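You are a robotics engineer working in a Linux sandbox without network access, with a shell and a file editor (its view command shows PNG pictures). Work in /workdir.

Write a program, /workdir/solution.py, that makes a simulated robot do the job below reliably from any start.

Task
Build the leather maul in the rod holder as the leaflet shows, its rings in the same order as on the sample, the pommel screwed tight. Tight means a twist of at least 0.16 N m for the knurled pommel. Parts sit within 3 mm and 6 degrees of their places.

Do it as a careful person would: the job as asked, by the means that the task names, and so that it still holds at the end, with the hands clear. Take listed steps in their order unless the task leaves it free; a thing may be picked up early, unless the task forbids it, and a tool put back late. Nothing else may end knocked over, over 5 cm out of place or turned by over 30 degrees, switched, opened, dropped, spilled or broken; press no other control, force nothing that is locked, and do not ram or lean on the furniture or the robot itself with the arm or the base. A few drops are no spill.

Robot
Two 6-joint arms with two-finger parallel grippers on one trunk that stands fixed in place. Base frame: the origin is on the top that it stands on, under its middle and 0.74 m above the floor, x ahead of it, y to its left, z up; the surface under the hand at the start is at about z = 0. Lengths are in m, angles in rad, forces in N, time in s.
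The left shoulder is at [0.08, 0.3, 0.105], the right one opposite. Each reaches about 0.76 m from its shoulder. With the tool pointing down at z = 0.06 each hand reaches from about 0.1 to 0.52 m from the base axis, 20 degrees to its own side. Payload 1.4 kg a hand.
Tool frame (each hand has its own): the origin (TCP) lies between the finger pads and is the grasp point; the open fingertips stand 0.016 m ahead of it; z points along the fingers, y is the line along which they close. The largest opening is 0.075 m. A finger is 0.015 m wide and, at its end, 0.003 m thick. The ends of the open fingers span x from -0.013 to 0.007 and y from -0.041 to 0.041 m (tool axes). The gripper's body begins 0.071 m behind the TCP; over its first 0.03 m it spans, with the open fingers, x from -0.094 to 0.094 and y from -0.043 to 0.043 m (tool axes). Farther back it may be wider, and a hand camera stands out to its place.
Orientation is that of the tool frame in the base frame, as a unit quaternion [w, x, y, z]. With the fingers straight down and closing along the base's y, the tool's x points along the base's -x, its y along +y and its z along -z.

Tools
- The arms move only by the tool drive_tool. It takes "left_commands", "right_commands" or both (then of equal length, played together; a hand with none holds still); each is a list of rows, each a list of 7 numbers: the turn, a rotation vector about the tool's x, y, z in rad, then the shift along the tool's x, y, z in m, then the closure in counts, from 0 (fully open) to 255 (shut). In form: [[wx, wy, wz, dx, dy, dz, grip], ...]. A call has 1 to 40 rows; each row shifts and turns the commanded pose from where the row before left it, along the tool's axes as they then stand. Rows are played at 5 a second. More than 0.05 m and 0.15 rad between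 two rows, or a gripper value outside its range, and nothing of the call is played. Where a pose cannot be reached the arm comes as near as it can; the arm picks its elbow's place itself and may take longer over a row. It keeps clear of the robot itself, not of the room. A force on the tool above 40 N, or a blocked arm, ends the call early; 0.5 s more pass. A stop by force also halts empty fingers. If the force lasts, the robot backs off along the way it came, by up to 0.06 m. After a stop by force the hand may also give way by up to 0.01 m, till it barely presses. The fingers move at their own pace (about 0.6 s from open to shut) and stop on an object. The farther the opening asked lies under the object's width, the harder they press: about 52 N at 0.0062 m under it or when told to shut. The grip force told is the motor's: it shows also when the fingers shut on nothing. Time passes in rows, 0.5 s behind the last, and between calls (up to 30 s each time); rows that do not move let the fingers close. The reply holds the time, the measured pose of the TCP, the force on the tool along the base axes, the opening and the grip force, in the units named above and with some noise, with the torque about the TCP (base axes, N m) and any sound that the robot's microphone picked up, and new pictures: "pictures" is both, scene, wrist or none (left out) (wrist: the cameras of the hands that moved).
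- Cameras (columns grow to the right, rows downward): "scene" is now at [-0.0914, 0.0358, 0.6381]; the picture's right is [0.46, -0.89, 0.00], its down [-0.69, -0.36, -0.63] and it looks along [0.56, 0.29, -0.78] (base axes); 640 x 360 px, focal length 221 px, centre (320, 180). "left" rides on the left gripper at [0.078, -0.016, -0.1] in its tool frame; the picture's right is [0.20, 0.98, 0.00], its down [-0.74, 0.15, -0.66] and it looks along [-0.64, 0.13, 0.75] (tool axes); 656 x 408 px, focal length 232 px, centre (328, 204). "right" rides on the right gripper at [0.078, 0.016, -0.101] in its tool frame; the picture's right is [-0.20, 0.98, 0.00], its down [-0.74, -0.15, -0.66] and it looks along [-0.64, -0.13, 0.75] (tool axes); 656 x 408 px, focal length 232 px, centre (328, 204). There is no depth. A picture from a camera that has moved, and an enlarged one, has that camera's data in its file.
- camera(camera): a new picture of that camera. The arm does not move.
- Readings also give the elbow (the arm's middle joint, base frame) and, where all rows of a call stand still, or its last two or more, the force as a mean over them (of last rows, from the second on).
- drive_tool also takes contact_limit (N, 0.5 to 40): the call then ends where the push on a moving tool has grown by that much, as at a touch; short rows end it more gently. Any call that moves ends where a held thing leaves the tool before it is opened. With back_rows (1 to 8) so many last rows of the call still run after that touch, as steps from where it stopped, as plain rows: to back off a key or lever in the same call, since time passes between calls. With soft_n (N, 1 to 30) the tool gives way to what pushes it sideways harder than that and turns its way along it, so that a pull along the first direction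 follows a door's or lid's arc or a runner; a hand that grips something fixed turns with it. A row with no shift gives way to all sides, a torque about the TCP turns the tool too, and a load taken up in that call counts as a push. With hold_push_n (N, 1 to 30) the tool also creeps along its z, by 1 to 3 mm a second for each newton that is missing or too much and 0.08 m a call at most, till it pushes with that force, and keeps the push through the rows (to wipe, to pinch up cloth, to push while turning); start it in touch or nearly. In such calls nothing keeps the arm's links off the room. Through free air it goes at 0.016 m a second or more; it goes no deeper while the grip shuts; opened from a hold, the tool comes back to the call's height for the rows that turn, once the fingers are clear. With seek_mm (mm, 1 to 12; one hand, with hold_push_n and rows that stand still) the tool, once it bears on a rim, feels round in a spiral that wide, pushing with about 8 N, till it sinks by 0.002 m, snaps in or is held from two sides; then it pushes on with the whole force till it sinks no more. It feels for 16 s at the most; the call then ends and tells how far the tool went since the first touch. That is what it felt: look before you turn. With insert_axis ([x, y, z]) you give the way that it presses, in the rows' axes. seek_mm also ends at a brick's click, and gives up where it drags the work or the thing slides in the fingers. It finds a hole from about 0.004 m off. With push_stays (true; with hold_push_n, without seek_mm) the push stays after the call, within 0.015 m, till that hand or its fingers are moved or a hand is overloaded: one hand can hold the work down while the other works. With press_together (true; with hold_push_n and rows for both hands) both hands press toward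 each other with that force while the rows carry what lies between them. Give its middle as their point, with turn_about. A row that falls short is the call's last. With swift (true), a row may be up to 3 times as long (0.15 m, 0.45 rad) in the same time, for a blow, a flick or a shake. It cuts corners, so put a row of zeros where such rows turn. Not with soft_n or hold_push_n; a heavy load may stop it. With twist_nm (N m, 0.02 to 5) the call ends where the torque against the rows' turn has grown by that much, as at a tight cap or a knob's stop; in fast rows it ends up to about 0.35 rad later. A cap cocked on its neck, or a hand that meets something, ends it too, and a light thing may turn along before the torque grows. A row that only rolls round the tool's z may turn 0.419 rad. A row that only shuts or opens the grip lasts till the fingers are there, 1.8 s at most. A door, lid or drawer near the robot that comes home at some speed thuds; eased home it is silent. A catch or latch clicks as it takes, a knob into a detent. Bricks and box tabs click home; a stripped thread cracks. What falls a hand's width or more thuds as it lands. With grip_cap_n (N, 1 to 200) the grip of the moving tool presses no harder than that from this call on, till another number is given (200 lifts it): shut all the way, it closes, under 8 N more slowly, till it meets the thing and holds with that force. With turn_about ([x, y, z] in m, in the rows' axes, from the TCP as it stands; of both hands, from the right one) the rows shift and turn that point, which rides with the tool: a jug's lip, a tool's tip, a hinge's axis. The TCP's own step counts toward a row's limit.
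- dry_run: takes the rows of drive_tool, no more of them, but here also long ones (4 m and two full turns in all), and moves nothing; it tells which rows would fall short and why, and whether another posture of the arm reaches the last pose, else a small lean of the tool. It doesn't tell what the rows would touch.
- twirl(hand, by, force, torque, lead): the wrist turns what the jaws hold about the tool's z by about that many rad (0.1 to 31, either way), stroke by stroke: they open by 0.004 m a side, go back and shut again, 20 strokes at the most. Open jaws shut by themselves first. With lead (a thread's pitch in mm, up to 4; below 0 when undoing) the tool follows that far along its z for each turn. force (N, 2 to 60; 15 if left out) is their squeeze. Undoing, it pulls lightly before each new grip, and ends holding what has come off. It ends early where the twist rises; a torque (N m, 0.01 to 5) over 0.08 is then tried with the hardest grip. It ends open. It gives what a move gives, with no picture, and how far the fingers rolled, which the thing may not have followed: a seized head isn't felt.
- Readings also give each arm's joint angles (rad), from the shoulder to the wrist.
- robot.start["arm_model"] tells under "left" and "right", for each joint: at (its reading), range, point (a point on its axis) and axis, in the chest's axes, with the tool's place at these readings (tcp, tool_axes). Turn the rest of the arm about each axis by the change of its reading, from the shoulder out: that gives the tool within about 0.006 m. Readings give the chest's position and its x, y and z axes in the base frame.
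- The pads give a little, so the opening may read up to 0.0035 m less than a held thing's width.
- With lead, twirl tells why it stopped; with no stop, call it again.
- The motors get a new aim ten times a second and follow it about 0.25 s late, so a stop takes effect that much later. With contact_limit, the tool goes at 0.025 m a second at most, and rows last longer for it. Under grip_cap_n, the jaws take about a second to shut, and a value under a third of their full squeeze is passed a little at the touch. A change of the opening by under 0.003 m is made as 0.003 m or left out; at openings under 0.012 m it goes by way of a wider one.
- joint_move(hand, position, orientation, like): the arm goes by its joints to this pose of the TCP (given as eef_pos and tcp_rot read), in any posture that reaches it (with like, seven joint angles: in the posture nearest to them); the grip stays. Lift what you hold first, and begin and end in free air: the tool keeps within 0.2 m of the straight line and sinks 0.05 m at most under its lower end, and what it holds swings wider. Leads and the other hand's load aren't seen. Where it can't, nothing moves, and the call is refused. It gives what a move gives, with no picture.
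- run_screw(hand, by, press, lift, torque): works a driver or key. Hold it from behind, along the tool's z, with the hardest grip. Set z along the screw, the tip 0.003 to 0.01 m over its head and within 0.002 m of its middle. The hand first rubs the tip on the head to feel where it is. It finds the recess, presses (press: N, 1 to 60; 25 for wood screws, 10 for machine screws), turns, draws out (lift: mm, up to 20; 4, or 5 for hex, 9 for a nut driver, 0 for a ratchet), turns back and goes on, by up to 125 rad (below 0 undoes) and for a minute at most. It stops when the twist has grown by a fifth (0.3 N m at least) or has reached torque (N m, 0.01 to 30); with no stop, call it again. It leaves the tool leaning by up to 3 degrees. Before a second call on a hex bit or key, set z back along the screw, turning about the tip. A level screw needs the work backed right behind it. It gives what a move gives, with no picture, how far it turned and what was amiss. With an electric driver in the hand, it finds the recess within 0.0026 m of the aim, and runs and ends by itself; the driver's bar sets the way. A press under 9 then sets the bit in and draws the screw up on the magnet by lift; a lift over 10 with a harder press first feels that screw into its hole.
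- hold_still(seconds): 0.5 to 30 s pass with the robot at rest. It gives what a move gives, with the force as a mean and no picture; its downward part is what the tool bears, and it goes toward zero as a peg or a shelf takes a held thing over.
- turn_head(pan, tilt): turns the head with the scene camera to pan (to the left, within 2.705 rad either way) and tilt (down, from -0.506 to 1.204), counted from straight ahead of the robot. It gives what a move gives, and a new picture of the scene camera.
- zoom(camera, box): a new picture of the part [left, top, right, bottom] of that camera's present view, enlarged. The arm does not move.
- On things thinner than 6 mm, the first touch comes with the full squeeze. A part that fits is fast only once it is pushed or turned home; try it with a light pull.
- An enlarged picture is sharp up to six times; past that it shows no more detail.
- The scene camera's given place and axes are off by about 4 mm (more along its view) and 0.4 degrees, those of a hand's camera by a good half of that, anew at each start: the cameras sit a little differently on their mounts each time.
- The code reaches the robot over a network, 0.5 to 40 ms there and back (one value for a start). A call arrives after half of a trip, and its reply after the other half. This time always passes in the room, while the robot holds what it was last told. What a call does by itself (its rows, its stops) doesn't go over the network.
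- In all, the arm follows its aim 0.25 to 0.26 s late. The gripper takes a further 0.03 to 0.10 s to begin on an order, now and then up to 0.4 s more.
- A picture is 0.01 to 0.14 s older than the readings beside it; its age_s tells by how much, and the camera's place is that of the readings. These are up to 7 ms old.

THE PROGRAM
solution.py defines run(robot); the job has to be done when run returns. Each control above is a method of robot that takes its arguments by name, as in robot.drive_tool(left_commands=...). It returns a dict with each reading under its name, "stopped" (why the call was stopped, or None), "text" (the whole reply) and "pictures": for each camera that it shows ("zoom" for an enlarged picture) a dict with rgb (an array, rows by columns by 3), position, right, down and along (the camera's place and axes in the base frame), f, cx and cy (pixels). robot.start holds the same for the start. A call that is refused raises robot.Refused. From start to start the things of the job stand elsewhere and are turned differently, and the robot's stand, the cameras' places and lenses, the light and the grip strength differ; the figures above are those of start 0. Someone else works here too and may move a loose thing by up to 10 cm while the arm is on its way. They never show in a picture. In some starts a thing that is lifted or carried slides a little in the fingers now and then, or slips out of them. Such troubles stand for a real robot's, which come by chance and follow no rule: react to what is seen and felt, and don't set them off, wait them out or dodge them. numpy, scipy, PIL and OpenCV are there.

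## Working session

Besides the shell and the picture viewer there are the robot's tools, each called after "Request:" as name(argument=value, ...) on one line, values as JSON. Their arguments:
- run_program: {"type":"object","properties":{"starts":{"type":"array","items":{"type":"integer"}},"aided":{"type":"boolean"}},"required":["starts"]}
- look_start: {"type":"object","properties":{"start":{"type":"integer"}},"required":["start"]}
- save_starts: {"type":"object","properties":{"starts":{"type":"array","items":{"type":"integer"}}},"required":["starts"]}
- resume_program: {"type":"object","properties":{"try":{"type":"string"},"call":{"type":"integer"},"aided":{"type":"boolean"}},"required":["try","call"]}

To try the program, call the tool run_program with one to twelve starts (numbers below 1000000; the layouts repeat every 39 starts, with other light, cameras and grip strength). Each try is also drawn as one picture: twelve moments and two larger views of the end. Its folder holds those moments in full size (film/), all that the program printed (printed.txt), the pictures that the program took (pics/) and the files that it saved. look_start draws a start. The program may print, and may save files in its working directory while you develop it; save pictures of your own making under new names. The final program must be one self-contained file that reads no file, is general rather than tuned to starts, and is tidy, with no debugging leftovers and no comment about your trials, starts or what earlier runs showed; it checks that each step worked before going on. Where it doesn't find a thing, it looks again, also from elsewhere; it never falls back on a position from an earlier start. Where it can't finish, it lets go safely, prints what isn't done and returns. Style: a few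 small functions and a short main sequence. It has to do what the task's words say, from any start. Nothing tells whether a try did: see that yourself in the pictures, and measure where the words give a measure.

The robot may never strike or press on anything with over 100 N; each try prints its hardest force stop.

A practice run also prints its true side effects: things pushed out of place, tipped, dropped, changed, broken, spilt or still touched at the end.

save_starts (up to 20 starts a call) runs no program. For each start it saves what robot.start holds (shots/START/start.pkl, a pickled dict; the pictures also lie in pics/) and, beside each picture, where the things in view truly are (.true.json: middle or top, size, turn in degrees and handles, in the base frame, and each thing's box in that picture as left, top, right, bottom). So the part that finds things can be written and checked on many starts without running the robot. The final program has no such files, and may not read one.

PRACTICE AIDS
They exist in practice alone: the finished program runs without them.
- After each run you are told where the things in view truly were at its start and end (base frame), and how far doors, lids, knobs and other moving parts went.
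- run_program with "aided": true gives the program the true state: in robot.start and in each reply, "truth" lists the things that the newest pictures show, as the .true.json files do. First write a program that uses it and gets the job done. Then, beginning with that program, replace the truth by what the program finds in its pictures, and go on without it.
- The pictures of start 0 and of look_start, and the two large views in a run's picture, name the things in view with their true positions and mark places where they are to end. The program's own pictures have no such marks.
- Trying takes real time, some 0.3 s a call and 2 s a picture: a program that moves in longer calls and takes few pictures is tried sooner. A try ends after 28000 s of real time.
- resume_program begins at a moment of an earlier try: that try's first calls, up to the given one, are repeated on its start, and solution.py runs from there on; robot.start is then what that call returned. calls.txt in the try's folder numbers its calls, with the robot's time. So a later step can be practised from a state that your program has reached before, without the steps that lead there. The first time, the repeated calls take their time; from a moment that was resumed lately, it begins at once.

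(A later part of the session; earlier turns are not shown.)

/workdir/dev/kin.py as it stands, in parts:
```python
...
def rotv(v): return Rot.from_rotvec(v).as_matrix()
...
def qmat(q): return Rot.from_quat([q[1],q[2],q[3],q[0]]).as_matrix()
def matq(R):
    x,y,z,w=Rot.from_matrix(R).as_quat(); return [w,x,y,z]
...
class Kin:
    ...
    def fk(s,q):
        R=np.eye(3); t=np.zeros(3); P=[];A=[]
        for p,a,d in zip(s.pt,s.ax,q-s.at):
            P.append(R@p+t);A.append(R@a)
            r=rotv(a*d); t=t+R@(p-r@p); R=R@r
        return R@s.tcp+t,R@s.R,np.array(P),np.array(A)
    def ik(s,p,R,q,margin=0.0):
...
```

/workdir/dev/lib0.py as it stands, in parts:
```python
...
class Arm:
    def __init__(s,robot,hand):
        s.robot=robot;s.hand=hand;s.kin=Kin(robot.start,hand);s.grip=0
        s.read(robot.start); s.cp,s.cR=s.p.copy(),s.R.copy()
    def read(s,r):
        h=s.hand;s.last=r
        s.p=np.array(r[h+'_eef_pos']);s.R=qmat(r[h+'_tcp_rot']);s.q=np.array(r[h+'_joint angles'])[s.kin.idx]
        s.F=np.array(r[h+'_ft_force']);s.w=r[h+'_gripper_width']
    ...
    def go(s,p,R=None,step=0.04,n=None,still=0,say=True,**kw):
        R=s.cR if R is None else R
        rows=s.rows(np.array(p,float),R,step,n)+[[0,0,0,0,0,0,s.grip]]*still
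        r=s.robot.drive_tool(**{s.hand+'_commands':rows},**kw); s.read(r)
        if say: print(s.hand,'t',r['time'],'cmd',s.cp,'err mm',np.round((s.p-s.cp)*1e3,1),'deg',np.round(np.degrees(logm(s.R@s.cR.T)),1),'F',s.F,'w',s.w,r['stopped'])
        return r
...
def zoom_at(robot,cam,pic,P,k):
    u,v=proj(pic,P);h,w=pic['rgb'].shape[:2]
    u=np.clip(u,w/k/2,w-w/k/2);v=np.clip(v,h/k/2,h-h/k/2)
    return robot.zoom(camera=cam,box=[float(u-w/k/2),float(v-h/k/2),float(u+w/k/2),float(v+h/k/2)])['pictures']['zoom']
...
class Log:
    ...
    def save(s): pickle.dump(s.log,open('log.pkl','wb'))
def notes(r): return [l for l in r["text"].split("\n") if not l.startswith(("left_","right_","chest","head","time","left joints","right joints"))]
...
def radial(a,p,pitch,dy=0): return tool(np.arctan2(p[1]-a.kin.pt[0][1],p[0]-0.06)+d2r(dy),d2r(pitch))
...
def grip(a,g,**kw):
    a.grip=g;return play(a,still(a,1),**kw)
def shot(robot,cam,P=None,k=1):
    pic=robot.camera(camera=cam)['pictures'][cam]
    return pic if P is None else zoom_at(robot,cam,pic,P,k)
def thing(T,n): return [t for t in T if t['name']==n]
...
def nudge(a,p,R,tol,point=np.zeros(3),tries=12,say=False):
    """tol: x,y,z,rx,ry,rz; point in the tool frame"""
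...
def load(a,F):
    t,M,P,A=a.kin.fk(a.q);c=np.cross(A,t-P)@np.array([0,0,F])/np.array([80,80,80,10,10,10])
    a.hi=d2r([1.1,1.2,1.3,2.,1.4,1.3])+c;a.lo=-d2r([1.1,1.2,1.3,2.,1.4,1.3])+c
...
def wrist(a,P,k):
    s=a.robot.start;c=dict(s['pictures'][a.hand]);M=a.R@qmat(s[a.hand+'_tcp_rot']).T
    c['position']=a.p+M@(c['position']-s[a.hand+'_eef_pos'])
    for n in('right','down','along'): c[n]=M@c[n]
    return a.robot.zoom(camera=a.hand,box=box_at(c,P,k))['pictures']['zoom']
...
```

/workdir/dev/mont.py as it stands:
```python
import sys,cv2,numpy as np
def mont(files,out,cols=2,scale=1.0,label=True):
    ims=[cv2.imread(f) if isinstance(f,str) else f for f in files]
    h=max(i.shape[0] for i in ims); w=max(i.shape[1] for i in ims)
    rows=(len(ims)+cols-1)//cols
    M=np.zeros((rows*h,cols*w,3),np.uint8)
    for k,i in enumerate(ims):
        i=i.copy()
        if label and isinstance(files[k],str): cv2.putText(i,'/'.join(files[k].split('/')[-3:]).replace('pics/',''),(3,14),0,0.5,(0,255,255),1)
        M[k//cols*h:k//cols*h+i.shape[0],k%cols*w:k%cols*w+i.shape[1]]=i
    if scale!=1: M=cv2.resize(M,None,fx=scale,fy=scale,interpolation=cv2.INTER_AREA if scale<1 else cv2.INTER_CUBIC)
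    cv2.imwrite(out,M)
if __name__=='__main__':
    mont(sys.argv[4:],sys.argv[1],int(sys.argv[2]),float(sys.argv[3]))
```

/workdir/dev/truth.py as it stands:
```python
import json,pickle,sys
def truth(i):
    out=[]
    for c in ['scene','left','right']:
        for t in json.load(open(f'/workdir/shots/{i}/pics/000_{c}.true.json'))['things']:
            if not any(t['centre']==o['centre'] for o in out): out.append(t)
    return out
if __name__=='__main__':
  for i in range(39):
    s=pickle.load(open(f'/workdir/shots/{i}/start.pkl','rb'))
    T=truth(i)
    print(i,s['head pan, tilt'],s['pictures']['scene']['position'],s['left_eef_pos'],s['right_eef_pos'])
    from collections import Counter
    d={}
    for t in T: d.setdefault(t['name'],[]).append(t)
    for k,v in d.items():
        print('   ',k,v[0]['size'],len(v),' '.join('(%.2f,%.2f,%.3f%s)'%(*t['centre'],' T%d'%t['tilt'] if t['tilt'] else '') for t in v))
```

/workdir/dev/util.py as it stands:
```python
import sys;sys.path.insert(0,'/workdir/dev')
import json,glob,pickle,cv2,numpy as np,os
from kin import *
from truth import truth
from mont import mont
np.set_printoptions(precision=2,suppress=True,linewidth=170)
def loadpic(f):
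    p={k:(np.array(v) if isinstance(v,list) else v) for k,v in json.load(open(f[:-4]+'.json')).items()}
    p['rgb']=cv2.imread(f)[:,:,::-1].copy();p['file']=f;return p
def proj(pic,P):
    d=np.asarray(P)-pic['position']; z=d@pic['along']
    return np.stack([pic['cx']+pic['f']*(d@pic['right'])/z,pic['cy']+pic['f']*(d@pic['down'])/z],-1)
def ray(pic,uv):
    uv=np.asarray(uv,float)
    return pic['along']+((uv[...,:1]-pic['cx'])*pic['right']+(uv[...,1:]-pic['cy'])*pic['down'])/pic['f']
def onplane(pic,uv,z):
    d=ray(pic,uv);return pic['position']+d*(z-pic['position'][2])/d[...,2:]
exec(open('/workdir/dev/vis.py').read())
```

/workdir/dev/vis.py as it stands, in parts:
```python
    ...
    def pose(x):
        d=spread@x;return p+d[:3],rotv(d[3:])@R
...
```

View /tmp/m.png

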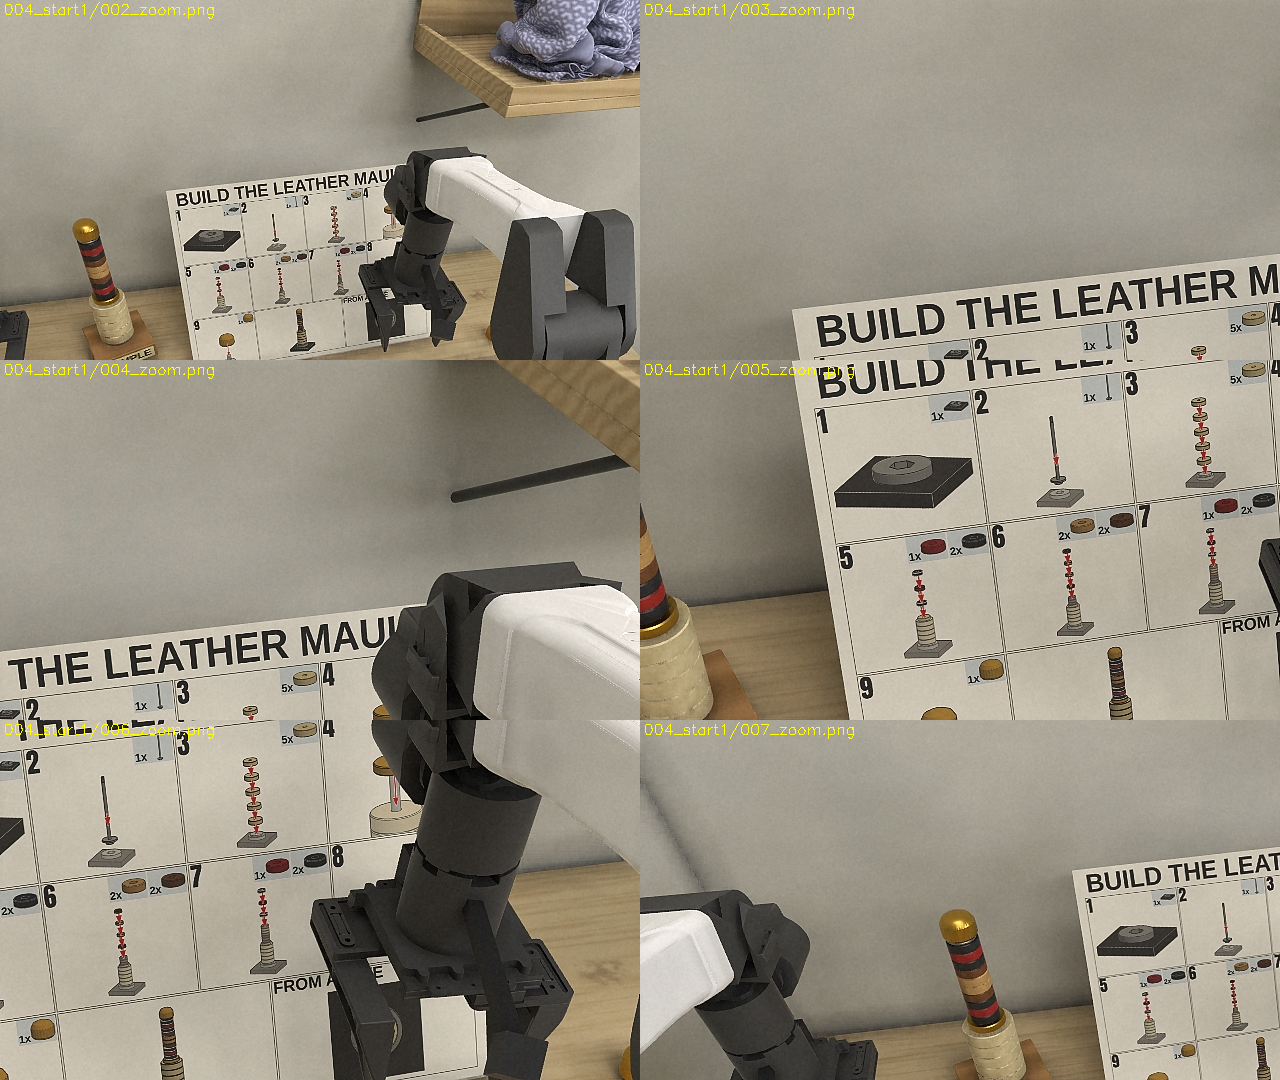

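```bash
cd /workdir; cat > dev/t2.py <<'E'
from util import *
log=pickle.load(open(sys.argv[1],'rb'))
st=log[0][2];K=Kin(st,'left')
cp=np.array(st['left_eef_pos']);cR=qmat(st['left_tcp_rot'])
X=[];Y=[]
for n,kw,r in log[1:]:
    if n!='drive_tool' or 'left_commands' not in kw: continue
    for row in kw['left_commands']:
        cp=cp+cR@row[3:6];cR=cR@rotv(row[:3])
    q=np.array(r['left_joint angles'])[K.idx]
    qc,e=K.ik(cp,cR,q)
    t,M,P,A=K.fk(q)
    tau=np.cross(A,t-P)@r['left_ft_force']+A@r['left_torque']
    print(r['time'],np.degrees(qc-q),tau,r['left_gripper_width'],np.array(r['left_ft_force']))
    X.append(qc-q);Y.append(tau)
X=np.array(X)[:-2];Y=np.array(Y)[:-2]
for j in range(6):
    c=np.polyfit(X[:,j],Y[:,j],1);print(j,c,np.degrees(np.std((Y[:,j]-c[1])/c[0]-X[:,j])))
print(log[-2][2]['text']);print(log[-4][2]['text'])
E
cd dev; python3 t2.py ../runs/012_start4/log.pkl | cut -c1-1500
```

```text
2.2 [ 0.63 -0.58 -0.97 -1.49  0.91  0.18] [-0.58  0.82  1.28  0.78  0.24 -0.12] 0.075 [-1.5  2.  -3.3]
6.2 [-0.42 -1.08  0.65 -3.44 -1.96 -1.17] [ 0.07 -0.2  -1.92 -1.24  0.06  0.11] 0.075 [5.6 3.1 1.9]
7.4 [-0.24  0.88  0.62 -4.06 -0.76 -0.77] [ 0.11 -0.56 -0.19  0.05 -0.12  0.14] 0.075 [-1.  -1.2  2. ]
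8.3 [ 0.19  1.12 -1.26 -0.86  0.86  0.8 ] [-0.37  0.02  1.09  0.68  0.02 -0.07] 0.075 [-4.1 -1.2  0.6]
9.3 [ 0.   -0.05 -0.3   0.17 -0.15 -0.14] [-0.04  0.13  0.42  0.25 -0.03  0.05] 0.075 [-1.  -0.5 -0.1]
10.4 [-0.   -0.05 -0.3   0.12  0.25 -0.14] [-0.1  -0.21  0.27  0.16  0.02 -0.  ] 0.0094 [-1.6 -0.8  0.6]
11.7 [ 0.11 -1.33 -2.09 -0.49 -0.04 -0.08] [ 0.15  2.11  2.26  0.89  0.06 -0.03] 0.0094 [-0.5 -0.7 -5.4]
15.7 [ 0.41 -0.85  0.44 -1.43  2.33  0.95] [-0.16 -0.03 -0.72 -0.67  0.04 -0.01] 0.0094 [ 3.2 -0.9  0.3]
17.0 [ 0.05 -1.02 -1.17 -3.25 -0.14 -0.28] [ 0.06  1.15  1.41  0.45 -0.16  0.05] 0.0094 [ 1. -1. -4.]
18.2 [-0.21  0.04 -0.87 -2.33  0.23  0.2 ] [ 0.31  0.69  1.43  0.74 -0.22 -0.02] 0.0094 [-2.   0.1 -2.6]
19.1 [-0.16 -0.56 -0.58 -2.6   0.44 -0.  ] [-0.04  0.76  0.79  0.16 -0.08  0.  ] 0.0094 [ 1.7 -0.7 -2.7]
20.0 [-0.04 -0.14 -0.87 -2.5   0.72 -0.  ] [ 0.17  0.49  0.47  0.13 -0.15 -0.01] 0.0094 [ 0.7 -1.  -1.5]
21.0 [-0.04 -0.39 -0.56 -2.69  0.46 -0.14] [ 0.32  0.22 -0.17 -0.23 -0.23  0.08] 0.0094 [ 1.2 -2.  -0.5]
21.9 [-0.04 -0.38 -0.8  -2.4   0.51 -0.04] [-0.08  0.44  0.64  0.27 -0.02 -0.02] 0.0094 [ 0.4  0.2 -1.5]
23.3 [-0.04 -0.59 -1.37 -2.15  0.36 -0.06] [ 0.27  1.07  1.12  0.25 -0.29  0.09] 0.0094 [ 1.5 -2.1 -4. ]
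24.3 [-0.04 -0.07 -0.91 -2.44  0.48  0.23] [-0.01  0.61  1.08  0.46 -0.05 -0.02] 0.0094 [-0.4  0.3 -2.4]
25.2 [ 0.07 -0.39 -0.91 -2.44  0.48  0.1 ] [-0.06  0.55  1.04  0.52 -0.01 -0.02] 0.0094 [-0.7  0.6 -1.9]
26.1 [-0.04 -0.36 -0.91 -2.44  0.48  0.12] [ 0.51  0.9   1.49  0.65 -0.33  0.04] 0.0094 [-1.6 -1.3 -3.3]
27.3 [-0.04 -0.36 -0.91 -2.44  0.48  0.07] [ 0.02  0.6   1.13  0.54 -0.06 -0.03] 0.0094 [-0.8  0.4 -2.2]
28.2 [-0.04 -0.36 -0.91 -2.44  0.48 -0.05] [ 0.1   0.65  1.19  0.52 -0.12  0.05] 0.0094 [-0.9  0.  -2.6]
29.2 [-0.04 -0.36 -0.91 -2.44  0.48 -0.06] [ 0.22  0.58  1.32  0.69 -0.16 -0.01] 0.0094 [-2.1  0.4 -2.2]
30.1 [-0.04 -0.36 -0.91 -2.44  0.48  0.07] [ 0.02  0.75  1.23  0.52 -0.08  0.01] 0.0094 [-0.3  0.  -2.8]
31.0 [-0.04 -0.36 -0.91 -2.44  0.48  0.08] [ 0.21  0.86  1.17  0.37 -0.2   0.01] 0.0094 [ 0.4 -1.  -3.4]
32.0 [-0.04 -0.36 -0.91 -2.44  0.48 -0.14] [-0.07  0.74  1.07  0.41 -0.06  0.05] 0.0094 [ 0.4 -0.1 -2.7]
32.9 [-0.04 -0.36 -0.91 -2.44  0.48 -0.19] [-0.    0.6   0.94  0.35 -0.07  0.  ] 0.0094 [ 0.1  0.  -2.4]
33.9 [-0.04 -0.36 -0.91 -2.44  0.48  0.14] [-0.07  0.67  0.93  0.31 -0.05 -0.03] 0.0094 [ 0.8  0.  -2.6]
35.1 [-0.04 -0.17 -0.91 -2.44  0.48 -0.04] [ 0.26  0.42  0.67  0.27 -0.2   0.05] 0.0094 [-0.6 -0.7 -1.6]
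36.0 [-0.04 -0.27 -0.91 -2.44  0.48 -0.04] [ 0.39  0.8   1.69  0.81 -0.3   0.06] 0.0094 [-2.5 -0.1 -3.2]
37.0 [-0.16 -0.25 -0.91 -2.44  0.48 -0.09] [ 0.3   0.73  1.23  0.54 -0.22 -0.02] 0.0094 [-1.  -0.5 -2.7]
37.9 [-0.04 -0.25 -0.91 -2.44  0.48  0.08] [ 0.04  0.79  1.3   0.59 -0.1  -0.04] 0.0094 [-0.4  0.2 -2.8]
38.9 [-0.1  -0.25 -0.91 -2.44  0.48 -0.1 ] [ 0.01  0.67  1.38  0.71 -0.08 -0.01] 0.0094 [-1.4  0.8 -2.4]
39.8 [ 0.13 -0.25 -0.91 -2.44  0.48 -0.1 ] [ 0.51  0.41  0.66  0.24 -0.32  0.11] 0.0094 [-1.2 -1.5 -1.7]
40.8 [-0.16 -0.25 -0.91 -2.44  0.48  0.08] [-0.02  0.71  1.21  0.52 -0.07 -0.  ] 0.0094 [-0.3  0.3 -2.7]
41.8 [-0.04 -0.25 -0.91 -2.44  0.48  0.1 ] [ 0.    0.67  1.28  0.63 -0.06 -0.07] 0.0094 [-0.9  0.7 -2.4]
42.7 [-0.04 -0.31 -0.91 -2.44  0.48  0.01] [-0.08  0.48  0.63  0.21 -0.02  0.01] 0.0094 [ 0.7 -0.1 -1.8]
43.6 [ 0.07 -0.35 -0.91 -2.44  0.48  0.01] [ 0.12  0.61  0.99  0.43 -0.13  0.04] 0.0094 [-0.5 -0.3 -2.2]
44.6 [-0.04 -0.39 -0.91 -2.44  0.48  0.17] [-0.03  0.6   0.93  0.4  -0.01 -0.06] 0.0094 [ 0.   0.1 -2.1]
45.5 [-0.04 -0.22 -0.91 -2.44  0.48  0.05] [-0.01  0.5   1.29  0.74 -0.02 -0.02] 0.0094 [-2.1  1.2 -1.8]
46.8 [-0.16 -0.63 -0.91 -2.44  0.48  0.16] [-0.32  0.74  1.01  0.35  0.09 -0.06] 0.0094 [ 1.4  0.6 -2.8]
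47.7 [ 0.19 -0.65 -0.91 -2.44  0.48  0.11] [ 0.49  0.29 -0.24 -0.32 -0.33  0.12] 0.0094 [ 1.5 -3.  -0.9]
48.7 [-0.04 -0.47 -0.91 -2.44  0.48 -0.08] [ 0.93  0.5   0.44  0.09 -0.58  0.17] 0.0094 [-0.9 -3.4 -1.7]
49.6 [-0.04 -0.22 -0.91 -2.44  0.48  0.03] [ 0.31  0.39  0.66  0.34 -0.2   0.03] 0.0094 [-1.1 -0.7 -1.2]
50.5 [-0.04 -0.59 -0.91 -2.44  0.48  0.03] [ 0.12  0.78  1.3   0.59 -0.12 -0.03] 0.0094 [-0.7 -0.1 -2.8]
51.5 [-0.04 -0.67 -0.91 -2.44  0.48 -0.04] [ 0.43  0.72  0.49  0.04 -0.35  0.07] 0.0094 [ 1.4 -2.5 -2.3]
52.4 [-0.27 -0.31 -0.91 -2.44  0.48  0.01] [-0.07  0.44  0.64  0.28 -0.01 -0.03] 0.0094 [ 0.3  0.2 -1.5]
53.3 [ 0.19 -0.44 -0.91 -2.44  0.48  0.1 ] [ 0.02  0.65  1.    0.39 -0.08  0.03] 0.0094 [ 0.  -0.2 -2.5]
54.3 [-0.04 -0.37 -0.91 -2.44  0.48  0.17] [ 0.31  0.54  0.57  0.11 -0.25  0.05] 0.0094 [ 0.5 -1.5 -2.1]
55.2 [-0.04 -0.32 -0.91 -2.44  0.48  0.02] [ 0.45  0.45  0.34  0.02 -0.3   0.07] 0.0094 [ 0.4 -2.1 -1.6]
56.1 [-0.04 -0.36 -0.91 -2.44  0.48  0.05] [ 0.11  0.68  1.25  0.57 -0.12  0.02] 0.0094 [-1.   0.1 -2.6]
57.1 [-0.27 -0.55 -0.91 -2.44  0.48  0.05] [-0.1   0.91  1.31  0.51 -0.05 -0.03] 0.0094 [ 0.7  0.1 -3.3]
75.8 [ -0.73   2.94 -11.9   13.19  -1.19   0.4 ] [-0.22 -1.38 -1.98 -0.74  0.32 -0.15] 0.0096 [-0.9  1.4  5.7]
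77.0 [ -0.56   2.77 -12.47  12.04   0.07   0.4 ] [ 0.18 -0.32 -0.39 -0.2  -0.06  0.06] 0.075 [-0.8 -0.4  0.9]
0 [-20.43   0.09] 0.6842425004647901
1 [-31.89   0.38] 0.5835398412319373
2 [-70.5   -0.16] 0.32433839227401123
3 [5.61 0.57] 3.727392821134541
4 [-0.18 -0.12] 44.21651267940515
5 [-5.9   0.02] 0.4771239402324594
time: 77.0
left_eef_pos: [0.3062, 0.1598, 0.0812]
left_tcp_rot: [0.516, 0.103, 0.846, -0.084]
left_ft_force: [-0.8, -0.4, 0.9]
left_mean force: [-0.42, -0.1, 2.24]
left_torque: [-0.05, -0.08, 0.03]
left_gripper_width: 0.075
left_finger_force: 0.1
left_joint angles: [0.693, -0.665, 0.0, 2.801, -0.059, 1.936, 0.237]
left_elbow: [-0.0498, 0.3908, 0.3131]
right_eef_pos: [0.3035, -0.2937, 0.2965]
right_tcp_rot: [0.35, -0.003, 0.937, 0.003]
right_ft_force: [-1.6, -1.7, -1.3]
right_mean force: [-0.57, -0.53, -0.9]
right_torque: [0.0, 0.06, 0.07]
right_gripper_width: 0.075
right_finger_force: 0.1
right_joint angles: [0.031, -0.38, 0.0, 1.52, 1.288, 1.585, 0.021]
right_elbow: [-0.018, -0.3019, 0.3501]
left joints allow a turn about the tool's z of: [2.443, -1.745]
chest position: [-0.0001, -0.0002, 0.105]
chest axes: [[1.0, 0.0, 0.0], [0.0, 1.0, 0.0], [0.0, 0.0, 1.0]]
head pan, tilt: [0.354, 0.972]
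time: 75.8
left_eef_pos: [0.3115, 0.1586, 0.0916]
left_tcp_rot: [0.531, 0.092, 0.838, -0.084]
left_ft_force: [-0.9, 1.4, 5.7]
left_mean force: [-1.71, 1.16, 5.55]
left_torque: [0.13, 0.02, -0.01]
left_gripper_width: 0.0096
left_finger_force: 56.9
left_joint angles: [0.696, -0.668, 0.0, 2.791, -0.079, 1.958, 0.237]
left_elbow: [-0.0501, 0.392, 0.3118]
right_eef_pos: [0.3035, -0.2937, 0.2965]
right_tcp_rot: [0.35, -0.003, 0.937, 0.003]
right_ft_force: [-0.1, -1.0, -1.2]
right_mean force: [-0.49, -0.65, -1.25]
right_torque: [-0.01, 0.03, 0.06]
right_gripper_width: 0.075
right_finger_force: 0.0
right_joint angles: [0.031, -0.38, 0.0, 1.52, 1.288, 1.585, 0.021]
right_elbow: [-0.018, -0.3019, 0.3501]
left joints allow a turn about the tool's z of: [2.443, -1.745]
the left tool went since the first touch: [0.0019, 0.0025, -0.0008]
chest position: [-0.0001, -0.0002, 0.105]
chest axes: [[1.0, 0.0, 0.0], [0.0, 1.0, 0.0], [0.0, 0.0, 1.0]]
head pan, tilt: [0.354, 0.972]
```

```bash
cd /workdir; python3 - <<'E'
import pickle,numpy as np
s=pickle.load(open('shots/4/start.pkl','rb'))
print(s.keys()); print(s['arm_model'])
s=pickle.load(open('shots/5/start.pkl','rb'))
print(s['arm_model']); print(s['text'])
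E
cat runs/012_start4/printed.txt | tail -30 | cut -c1-400
```

```text
dict_keys(['stopped', 'text', 'time', 'left_eef_pos', 'left_tcp_rot', 'left_ft_force', 'left_torque', 'left_gripper_width', 'left_finger_force', 'left_joint angles', 'left_elbow', 'right_eef_pos', 'right_tcp_rot', 'right_ft_force', 'right_torque', 'right_gripper_width', 'right_finger_force', 'right_joint angles', 'right_elbow', 'chest position', 'chest axes', 'head pan, tilt', 'pictures', 'arm_model'])
{'left': {'at': [0.01152, 0.4393, 0.0, 1.3275, 1.3816, 1.55579, 0.01693], 'range': [[-2.58309, 3.01942], [-1.53589, 2.05949], [0.0, 0.0], [0.03491, 3.05433], [-1.53589, 1.53589], [0.03491, 3.10669], [-2.05949, 2.05949]], 'point': [[0.06, 0.3, -0.0409], [0.08, 0.2997, 0.0], [0.08, 0.2997, 0.0], [0.1923, 0.2985, 0.239], [0.4442, 0.2956, 0.2501], [0.4832, 0.2952, 0.1758], [0.4435, 0.2951, 0.1408]], 'axis': [[0.0, 0.0, -1.0], [0.0115, 0.9999, 0.0], [0.0, 0.0, 0.0], [0.0115, 0.9999, 0.0], [0.0115, 0.9999, 0.0], [0.9999, -0.0115, -0.0067], [0.0069, 0.0149, 0.9999]], 'slides': [False, False, False, False, False, False, False], 'tcp': [0.3986, 0.2929, 0.0101], 'tool_axes': [[-1.0, -0.0054, 0.007], [-0.0055, 0.9999, -0.0148], [-0.0069, -0.0149, -0.9999]]}, 'right': {'at': [0.01187, 0.08308, 0.0, 1.74777, 1.32488, 1.55858, 0.0199], 'range': [[-2.58309, 3.01942], [-1.53589, 2.05949], [0.0, 0.0], [0.03491, 3.05433], [-1.53589, 1.53589], [0.03491, 3.10669], [-2.05949, 2.05949]], 'point': [[0.06, -0.3, -0.0409], [0.08, -0.2997, 0.0], [0.08, -0.2997, 0.0], [0.1019, -0.2995, 0.2631], [0.3541, -0.2965, 0.2581], [0.3925, -0.2961, 0.1835], [0.3525, -0.2961, 0.1488]], 'axis': [[0.0, 0.0, 1.0], [-0.0118, 0.9999, 0.0], [0.0, 0.0, 0.0], [-0.0118, 0.9999, 0.0], [-0.0118, 0.9999, 0.0], [-0.9998, -0.0118, 0.0142], [-0.0144, 0.012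, -0.9998]], 'slides': [False, False, False, False, False, False, False], 'tcp': [0.3066, -0.2942, 0.0185], 'tool_axes': [[-0.9999, 0.0081, 0.0145], [0.0083, 0.9999, 0.0118], [-0.0144, 0.012, -0.9998]]}}
{'left': {'at': [0.01222, 0.43895, 0.0, 1.32732, 1.38754, 1.55404, 0.0199], 'range': [[-2.58309, 3.01942], [-1.53589, 2.05949], [0.0, 0.0], [0.03491, 3.05433], [-1.53589, 1.53589], [0.03491, 3.10669], [-2.05949, 2.05949]], 'point': [[0.06, 0.3, -0.0409], [0.08, 0.2997, 0.0], [0.08, 0.2997, 0.0], [0.1922, 0.2984, 0.239], [0.4442, 0.2953, 0.2503], [0.4828, 0.2948, 0.1758], [0.4428, 0.2947, 0.141]], 'axis': [[0.0, 0.0, -1.0], [0.0122, 0.9999, 0.0], [0.0, 0.0, 0.0], [0.0122, 0.9999, 0.0], [0.0122, 0.9999, 0.0], [0.9999, -0.0122, -0.0122], [0.0124, 0.0166, 0.9998]], 'slides': [False, False, False, False, False, False, False], 'tcp': [0.3972, 0.2922, 0.0106], 'tool_axes': [[-0.9999, -0.0076, 0.0125], [-0.0079, 0.9998, -0.0165], [-0.0124, -0.0166, -0.9998]]}, 'right': {'at': [0.01047, 0.08098, 0.0, 1.74673, 1.32732, 1.55666, 0.0171], 'range': [[-2.58309, 3.01942], [-1.53589, 2.05949], [0.0, 0.0], [0.03491, 3.05433], [-1.53589, 1.53589], [0.03491, 3.10669], [-2.05949, 2.05949]], 'point': [[0.06, -0.3, -0.0409], [0.08, -0.2998, 0.0], [0.08, -0.2998, 0.0], [0.1014, -0.2995, 0.2632], [0.3535, -0.2969, 0.259], [0.3921, -0.2965, 0.1844], [0.3521, -0.2964, 0.1497]], 'axis': [[0.0, 0.0, 1.0], [-0.0105, 0.9999, 0.0], [0.0, 0.0, 0.0], [-0.0105, 0.9999, 0.0], [-0.0105, 0.9999, 0.0], [-0.9999, -0.0105, 0.0133], [-0.0135, 0.0141, -0.9998]], 'slides': [False, False, False, False, False, False, False], 'tcp': [0.3063, -0.2943, 0.0193], 'tool_axes': [[-0.9999, 0.0067, 0.0136], [0.0069, 0.9999, 0.014], [-0.0135, 0.0141, -0.9998]]}}
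time: 0.0
left_eef_pos: [0.3973, 0.2923, 0.1155]
left_tcp_rot: [-0.006, -0.004, 1.0, -0.008]
left_ft_force: [-0.2, -0.3, -0.4]
left_torque: [-0.04, 0.01, 0.06]
left_gripper_width: 0.0749
left_finger_force: 0.0
left_joint angles: [0.012, 0.44, 0.0, 1.326, 1.388, 1.553, 0.019]
left_elbow: [0.192, 0.2979, 0.344]
right_eef_pos: [0.3063, -0.2942, 0.1243]
right_tcp_rot: [-0.007, 0.003, 1.0, 0.007]
right_ft_force: [0.4, 0.4, -0.7]
right_torque: [0.0, 0.01, 0.0]
right_gripper_width: 0.0749
right_finger_force: 0.1
right_joint angles: [0.01, 0.08, 0.0, 1.747, 1.326, 1.557, 0.017]
right_elbow: [0.1011, -0.3, 0.368]
chest position: [-0.0002, 0.0001, 0.105]
chest axes: [[1.0, 0.0, 0.0], [0.0, 1.0, 0.0], [0.0, 0.0, 1.0]]
head pan, tilt: [0.513, 1.051]
      dq [ 0.   -0.77  0.    0.    0.    0.33] got [ 0.   -1.15  0.    0.    0.    0.06]
   nudge 2 [-0.4 -0.4 -2.2 -1.7 -2.4 -0.2]
      dq [0.   0.36 0.   0.   0.   0.3 ] got [-0.11  0.4   0.    0.    0.    0.23]
   nudge 3 [ 0.3 -0.5 -1.  -1.8 -2.8 -0.2]
      dq [0.   0.   0.   0.   0.   0.19] got [0.   0.   0.   0.   0.   0.11]
   nudge 4 [ 0.6 -0.6 -1.  -1.7 -2.8 -0.3]
      dq [0.   0.   0.   0.   0.   0.18] got [0.   0.   0.   0.   0.   0.17]
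   nudge 5 [ 0.6  0.4 -1.1 -1.5 -2.8 -0.5]
      dq [ 0.    0.    0.    0.    0.   -0.11] got [0. 0. 0. 0. 0. 0.]
   nudge 6 [ 0.4  0.  -1.  -1.5 -2.8 -0.5]
      dq [ 0.    0.    0.    0.    0.   -0.01] got [0. 0. 0. 0. 0. 0.]
   nudge 7 [ 0.4  0.2 -1.  -1.5 -2.8 -0.5]
      dq [ 0.    0.    0.    0.    0.   -0.05] got [ 0.    0.    0.    0.    0.   -0.29]
   nudge 8 [ 0.2 -1.1 -1.  -1.8 -2.7 -0.4]
      dq [0.   0.   0.   0.   0.   0.36] got [0.   0.   0.   0.   0.   0.17]
   nudge 9 [ 0.4 -0.1 -1.1 -1.6 -2.8 -0.4]
      dq [0.   0.   0.   0.   0.   0.04] got [0.   0.   0.   0.   0.   0.11]
   nudge 10 [ 0.3  0.  -1.  -1.5 -2.8 -0.5]
      dq [0.   0.   0.   0.   0.   0.01] got [0.   0.   0.   0.   0.   0.11]
   nudge 11 [ 0.8  0.4 -1.1 -1.5 -2.9 -0.5]
      dq [ 0.    0.    0.    0.    0.   -0.16] got [ 0.   0.   0.   0.   0.  -0.4]
nudge (11, array([ 0.8,  0.4, -1.1, -1.5, -2.9, -0.5]))
rel [ 0.0247 -0.1755  5.7503] [1.9548 2.8713 0.7086] 0.7186184525489807 0.7616496086120605 H [309.2877 159.2956  28.7157] [-1.1495  0.3398  1.0622] [0.313, 0.153, 0.151]
nudge (11, array([ 0.9, -0.7, -0.4, -1.9, -2.9, -0.6]))
rel [-0.0064  0.0257  5.496 ] [2.0604 2.9145 0.8487] 0.7301710247993469 0.7378378510475159 H [309.3214 159.3096  28.7841] [-1.177   0.3614  1.0473] [0.313, 0.153, 0.151]
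nudge (11, array([ 0.3, -0. , -1.5, -1.6, -2.7, -0.7]))
rel [-0.1902  0.3773  3.9341] [2.1798 3.1864 0.967 ] 0.7436977028846741 0.6984657049179077 H [309.0722 159.0227  29.1658] [-1.1811  0.3581  0.9295] [0.313, 0.153, 0.15]
   ! None ['the left tool went since the first touch: [0.0019, 0.0025, -0.0008]']
[ 10.2322  -4.0638 -11.0173] [-0.9  1.4  5.7] 75.8 [{'name': 'maul rod', 'centre': [0.315, 0.158, 0.136], 'size': [0.052, 0.052, 0.228], 'yaw': -150.0, 'tilt': 2, 'foot_top_z': [0.021, 0.252]}]
[{'name': 'maul rod', 'centre': [0.31, 0.157, 0.135], 'size': [0.052, 0.052, 0.228], 'yaw': -150.0, 'tilt': 0, 'foot_top_z': [0.021, 0.249]}]
```

```bash
cd /workdir; cat > dev/emb.py <<'E'
import pickle,sys,numpy as np
s=pickle.load(open(f'/workdir/shots/{sys.argv[1]}/start.pkl','rb'))
o={k:s[k] for k in s if k not in('text','pictures')}
o['pictures']={c:{k:(np.asarray(v).tolist()) for k,v in p.items() if k!='rgb'} for c,p in s['pictures'].items()}
print('START0=',o)
print("""for _p in START0['pictures'].values():
    for _k in('position','right','down','along'): _p[_k]=np.array(_p[_k])
    _p['rgb']=np.zeros((408,656,3),'u1')""")
E
sed -i "s/s.kin=Kin(robot.start,hand)/s.kin=Kin(globals().get('START0',robot.start),hand)/; s/    s=a.robot.start;c=dict/    s=globals().get('START0',a.robot.start);c=dict/" dev/lib0.py
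cat >> dev/lib0.py <<'E'
def q7(q): return [float(v) for v in (q[0],q[1],0,*q[2:])]
def jmove(a,p,R):
    q,e=a.kin.ik(np.array(p,float),R,np.array([a.q[0],0.2,1.5,0.8,1.57,0]),0.02)
    t=a.last['time']
    r=a.robot.joint_move(hand=a.hand,position=[float(v) for v in p],orientation=[float(v) for v in matq(R)],like=q7(q))
    a.read(r);a.cp,a.cR=np.array(p,float),R
    print('jmove %.1fs'%(r['time']-t),e,np.round((a.p-p)*1e3,1),np.round(np.degrees(q-a.q),2),notes(r),r['stopped'])
    return r
E
cat > dev/e7.py <<'E'
def run(robot):
    print(robot.start.keys())
    robot=Log(robot)
    r=robot.hold_still(seconds=.5);robot.start=r
    L,R=Arm(robot,'left'),Arm(robot,'right')
    H=np.array([.31,.157,0]);tip=H+[0,0,.249]
    L.go(L.p-L.R[:,2]*.05+[0,0,.02]);L.go(L.cp+[0,0,.1])
    p=tip+[0,0,.03];Rp=radial(L,p,33)
    jmove(L,L.p+[0,0,.1],Rp)
    jmove(L,L.p,L.R)
    jmove(L,p,Rp)
    jmove(L,p,Rp)
    wrist(L,tip,2);wrist(L,tip,6)
    pic=shot(robot,'scene');zoom_at(robot,'scene',pic,tip,6)
    d=np.array([.329,.347,.009]);Rd=radial(L,d,33);g=d+[0,0,.019]-Rd[:,2]*[1,1,0]*.012
    jmove(L,g+[0,0,.05],Rd);wrist(L,d,2.5)
    L.go(g+[0,0,.01]);print(nudge(L,g+[0,0,.006],Rd,[.002,.002,.002,.03,.03,.05],tries=4))
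    wrist(L,d,2.5)
    L.go(L.cp-[0,0,.02],n=4,contact_limit=4);wrist(L,d,2.5)
    grip(L,255,grip_cap_n=20);print(L.w,L.last['left_finger_force']);wrist(L,d,2.5)
    L.go(L.cp+[0,0,.07]);wrist(L,L.p+L.R[:,2]*.012,2.5)
    p=tip+[0,0,.04]-Rp[:,2]*[1,1,0]*.012
    jmove(L,L.p+[0,0,.2],Rd);jmove(L,p,Rp);wrist(L,L.p+L.R[:,2]*.012-[0,0,.02],2.5)
    print(thing(L.last['truth'],'rawhide disc'))
    zoom_at(robot,'scene',pic,tip,6)
    robot.save()
E
(cat dev/kin.py dev/vis.py; python3 dev/emb.py 4; cat dev/lib0.py dev/e7.py) > solution.py
```

```text
(no output)
```

Request:
resume_program(try="012_start4", call=60, aided=true)

```text
start 4: the program ran to its end; ended at 95 s after 26 calls; force stops 0; side effects: ml disc4 is still touched; picture: runs/013_start4/film.png
truly, at the start (base frame, m): rod holder middle [0.31, 0.157, 0.016], turned -90.0 degrees; maul rod middle [0.45, 0.535, 0.114], turned -118.0 degrees; rawhide disc middle [0.118, 0.422, 0.008], turned 148.0 degrees; rawhide disc middle [0.254, 0.302, 0.017], turned -90.0 degrees; rawhide disc middle [0.39, 0.674, 0.008], turned -56.0 degrees; rawhide disc middle [0.329, 0.347, 0.017], turned -90.0 degrees; brass collar middle [0.46, 0.449, 0.009], turned 60.0 degrees; leather ring middle [0.451, 0.031, 0.014], turned -2.0 degrees; leather ring middle [0.452, -0.068, 0.014], turned 75.0 degrees; leather ring middle [0.409, 0.107, 0.005], turned -102.0 degrees; leather ring middle [0.245, -0.104, 0.014], turned -7.0 degrees; leather ring middle [0.202, 0.086, 0.005], turned 172.0 degrees; leather ring middle [0.493, -0.153, 0.005], turned 138.0 degrees; leather ring middle [0.41, -0.265, 0.005], turned 54.0 degrees; leather ring middle [0.107, -0.026, 0.005], turned -17.0 degrees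; leather ring middle [0.304, -0.121, 0.014], turned 149.0 degrees
truly, at the end (base frame, m): rod holder middle [0.31, 0.157, 0.016], turned -90.0 degrees; maul rod middle [0.295, 0.268, 0.037], turned 179.0 degrees; rawhide disc middle [0.212, 0.392, 0.015], turned -21.0 degrees; rawhide disc middle [0.254, 0.301, 0.017], turned -90.0 degrees; rawhide disc middle [0.39, 0.674, 0.008], turned -56.0 degrees; rawhide disc middle [0.307, 0.154, 0.279], turned -130.0 degrees; brass collar middle [0.46, 0.448, 0.009], turned 61.0 degrees; leather ring middle [0.451, 0.031, 0.014], turned -2.0 degrees; leather ring middle [0.452, -0.068, 0.014], turned 75.0 degrees; leather ring middle [0.409, 0.107, 0.005], turned -102.0 degrees; leather ring middle [0.245, -0.104, 0.014], turned -7.0 degrees; leather ring middle [0.202, 0.086, 0.005], turned 172.0 degrees; leather ring middle [0.493, -0.153, 0.005], turned 138.0 degrees; leather ring middle [0.41, -0.265, 0.005], turned 54.0 degrees; leather ring middle [0.107, -0.026, 0.005], turned -17.0 degrees; leather ring middle [0.304, -0.121, 0.014], turned 149.0 degrees
keys(['stopped', 'text', 'time', 'left_eef_pos', 'left_tcp_rot', 'left_ft_force', 'left_torque', 'left_gripper_width', 'left_finger_force', 'left_joint angles', 'left_elbow', 'right_eef_pos', 'right_tcp_rot', 'right_ft_force', 'right_torque', 'right_gripper_width', 'right_finger_force', 'right_joint angles', 'right_elbow', 'chest position', 'chest axes', 'head pan, tilt', '2.00 times; it has an f, cx and cy of its own', 'truth', 'pictures', 'arm_model'])
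left t 79.0 cmd [0.2634 0.1723 0.1238] err mm [ 1.2 -7.5 -4.7] deg [-0.9 -0.  -1. ] F [ 2.1  2.9 -3.2] w 0.075 None
left t 80.2 cmd [0.2634 0.1723 0.2238] err mm [ 2.4 -5.7 -6.1] deg [-0.5  0.3  0. ] F [ 0.1  1.2 -3.9] w 0.075 None
jmove 1.4s 0.010126331247759779 [ 8.7 -3.2 -0.6] [-0.41  0.9  -2.17  2.17 -1.59 -1.18] [] None
jmove 0.7s 3.926809352392727e-06 [-6.   1.9 -2.5] [-0.23 -0.01  0.03 -1.57  0.47  0.28] [] None
jmove 0.9s 4.537048343246198e-05 [-6.9  4.3  0. ] [-0.58 -0.06  0.73 -2.35 -1.39 -1.49] [] None
jmove 0.7s 4.2027516106453265e-05 [-2.8  0.7  1.4] [-0.47  0.    0.67 -0.98 -0.82 -0.92] [] None
jmove 1.5s 6.704331051635697e-07 [-8.4 -2.1 -3.4] [-0.14 -0.78  0.67 -3.   -0.12 -0.79] [] None
left t 86.2 cmd [0.3226 0.3459 0.038 ] err mm [-9.4 -1.6 -0.3] deg [-0.4  2.2  0.4] F [ 0.1 -0.7  0.8] w 0.075 None
(1, array([-0.8, -0. ,  0.6,  0.1, -0.6, -0.1]))
left t 89.0 cmd [0.3216 0.3453 0.0146] err mm [1.9 0.8 9.1] deg [ 0.  -0.3  0.1] F [ 0.4  0.3 -0.3] w 0.075 stopped in row 4 (left hand): the force on the tool changed by as much as was asked; the commanded pose now lies on the row's line, as far along as the tool got
0.0544 16.4
left t 92.2 cmd [0.3216 0.3453 0.0846] err mm [9.3 1.6 7.6] deg [ 0.3 -2.1  0. ] F [-0.1 -0.3 -2.3] w 0.0544 None
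jmove 1.4s 7.71965026840417e-05 [6.9 1.1 2.4] [-0.03  0.47 -0.79  2.42 -0.12 -0.3 ] [] None
jmove 1.2s 2.691778379007732e-05 [-4.1  1.8 -2.4] [ 0.22  0.48 -0.67 -0.52  0.67  0.28] [] None
[{'name': 'rawhide disc', 'centre': [0.212, 0.392, 0.015], 'size': [0.056, 0.056, 0.016], 'yaw': -21.0, 'tilt': 17, 'foot_top_z': [-0.003, 0.033]}, {'name': 'rawhide disc', 'centre': [0.254, 0.301, 0.017], 'size': [0.056, 0.056, 0.016], 'yaw': -90.0, 'tilt': 0, 'foot_top_z': [0.009, 0.025]}, {'name': 'rawhide disc', 'centre': [0.39, 0.674, 0.008], 'size': [0.056, 0.056, 0.016], 'yaw': -56.0, 'tilt': 0, 'foot_top_z': [0.0, 0.016]}, {'name': 'rawhide disc', 'centre': [0.307, 0.154, 0.279], 'size': [0.056, 0.056, 0.016], 'yaw': -130.0, 'tilt': 0, 'foot_top_z': [0.271, 0.288]}]
```

```bash
cd /workdir; ls runs/013_start4/pics runs/013_start4/film; python3 dev/mont.py /tmp/m.png 3 0.65 runs/013_start4/film/*.png
```

```text
runs/013_start4/film:
00_0s.png
01_6s.png
02_17s.png
03_23s.png
04_29s.png
05_41s.png
06_47s.png
07_76s.png
08_82s.png
09_84s.png
10_95s.png
11_95s.png

runs/013_start4/pics:
071_zoom.json
071_zoom.png
080_zoom.json
080_zoom.png
081_zoom.json
081_zoom.png
082_scene.json
082_scene.png
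083_zoom.json
083_zoom.png
085_zoom.json
085_zoom.png
088_zoom.json
088_zoom.png
091_zoom.json
091_zoom.png
093_zoom.json
093_zoom.png
095_zoom.json
095_zoom.png
099_zoom.json
099_zoom.png
100_zoom.json
100_zoom.png
```

View /tmp/m.png

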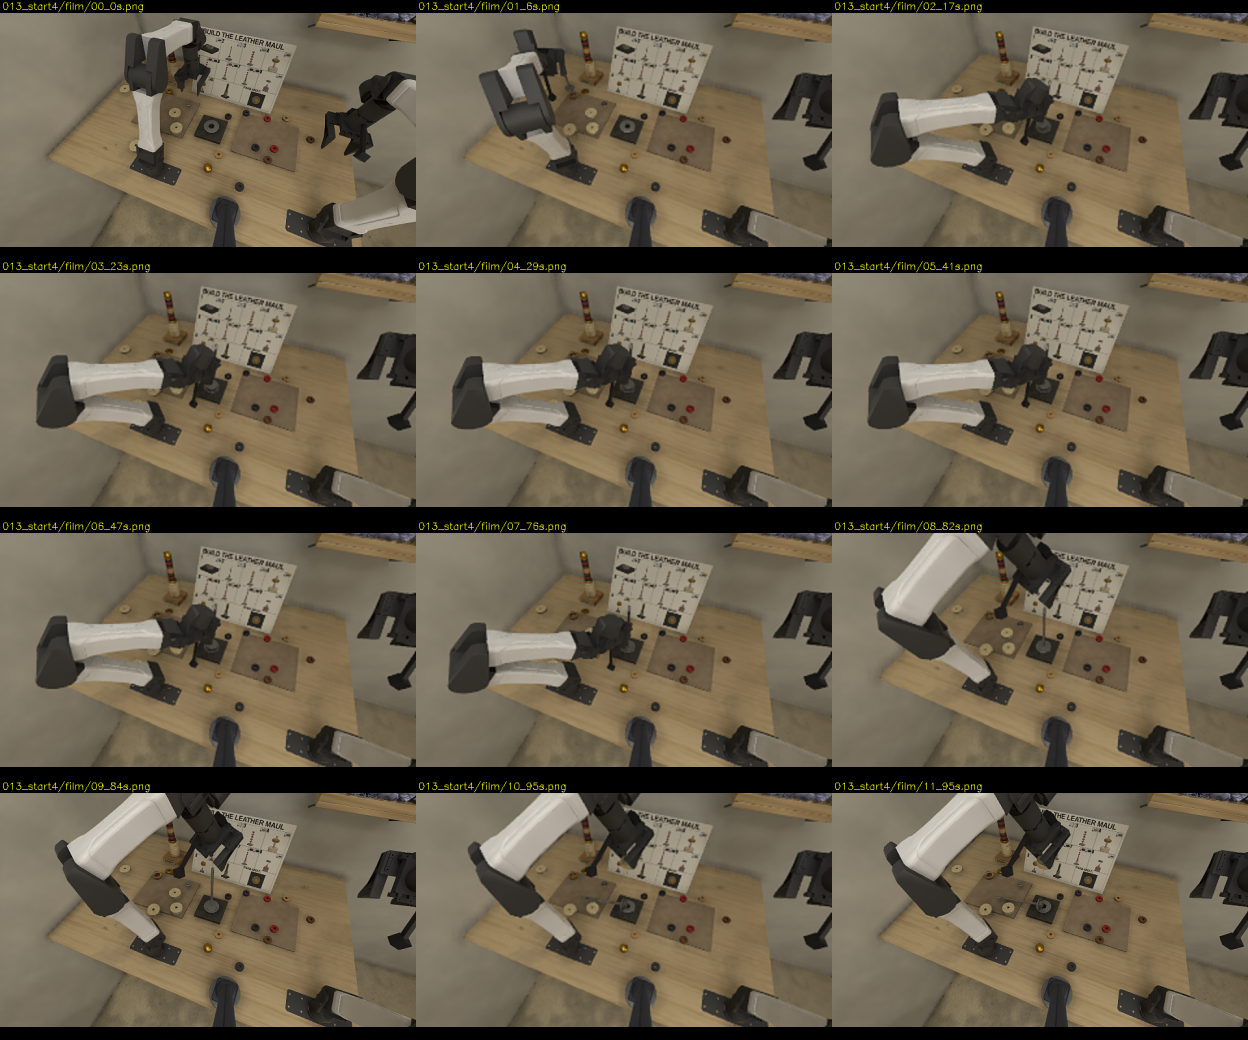

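```bash
cd /workdir; P=runs/013_start4/pics; python3 dev/mont.py /tmp/m.png 3 0.8 $P/080_zoom.png $P/081_zoom.png $P/083_zoom.png $P/085_zoom.png $P/091_zoom.png $P/093_zoom.png $P/095_zoom.png $P/099_zoom.png $P/100_zoom.png
```

```text
(no output)
```

View /tmp/m.png

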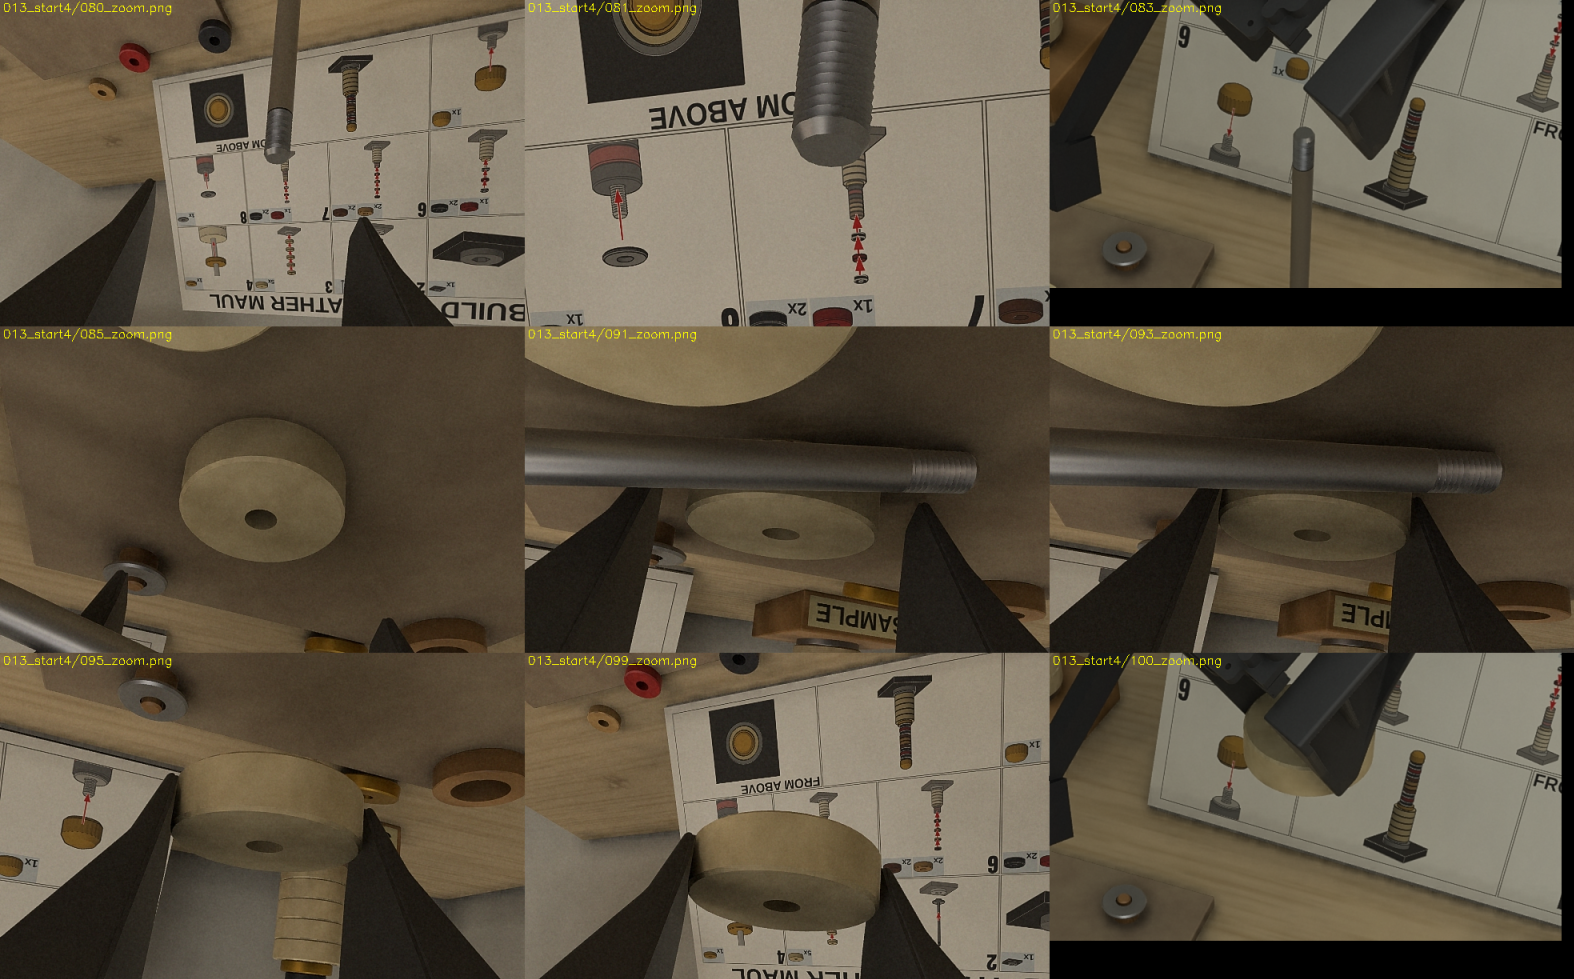

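```bash
cd /workdir
python3 - <<'E'
import cv2,numpy as np
im=cv2.imread('/workdir/runs/013_start4/pics/081_zoom.png')[0:230,290:490]
im2=cv2.imread('/workdir/runs/013_start4/pics/085_zoom.png')[100:330,200:460]
cv2.imwrite('/tmp/m.png',cv2.resize(np.clip(np.hstack([im,im2])*1.6,0,255).astype('u1'),None,fx=3,fy=3,interpolation=cv2.INTER_CUBIC))
E
```

```text
(no output)
```

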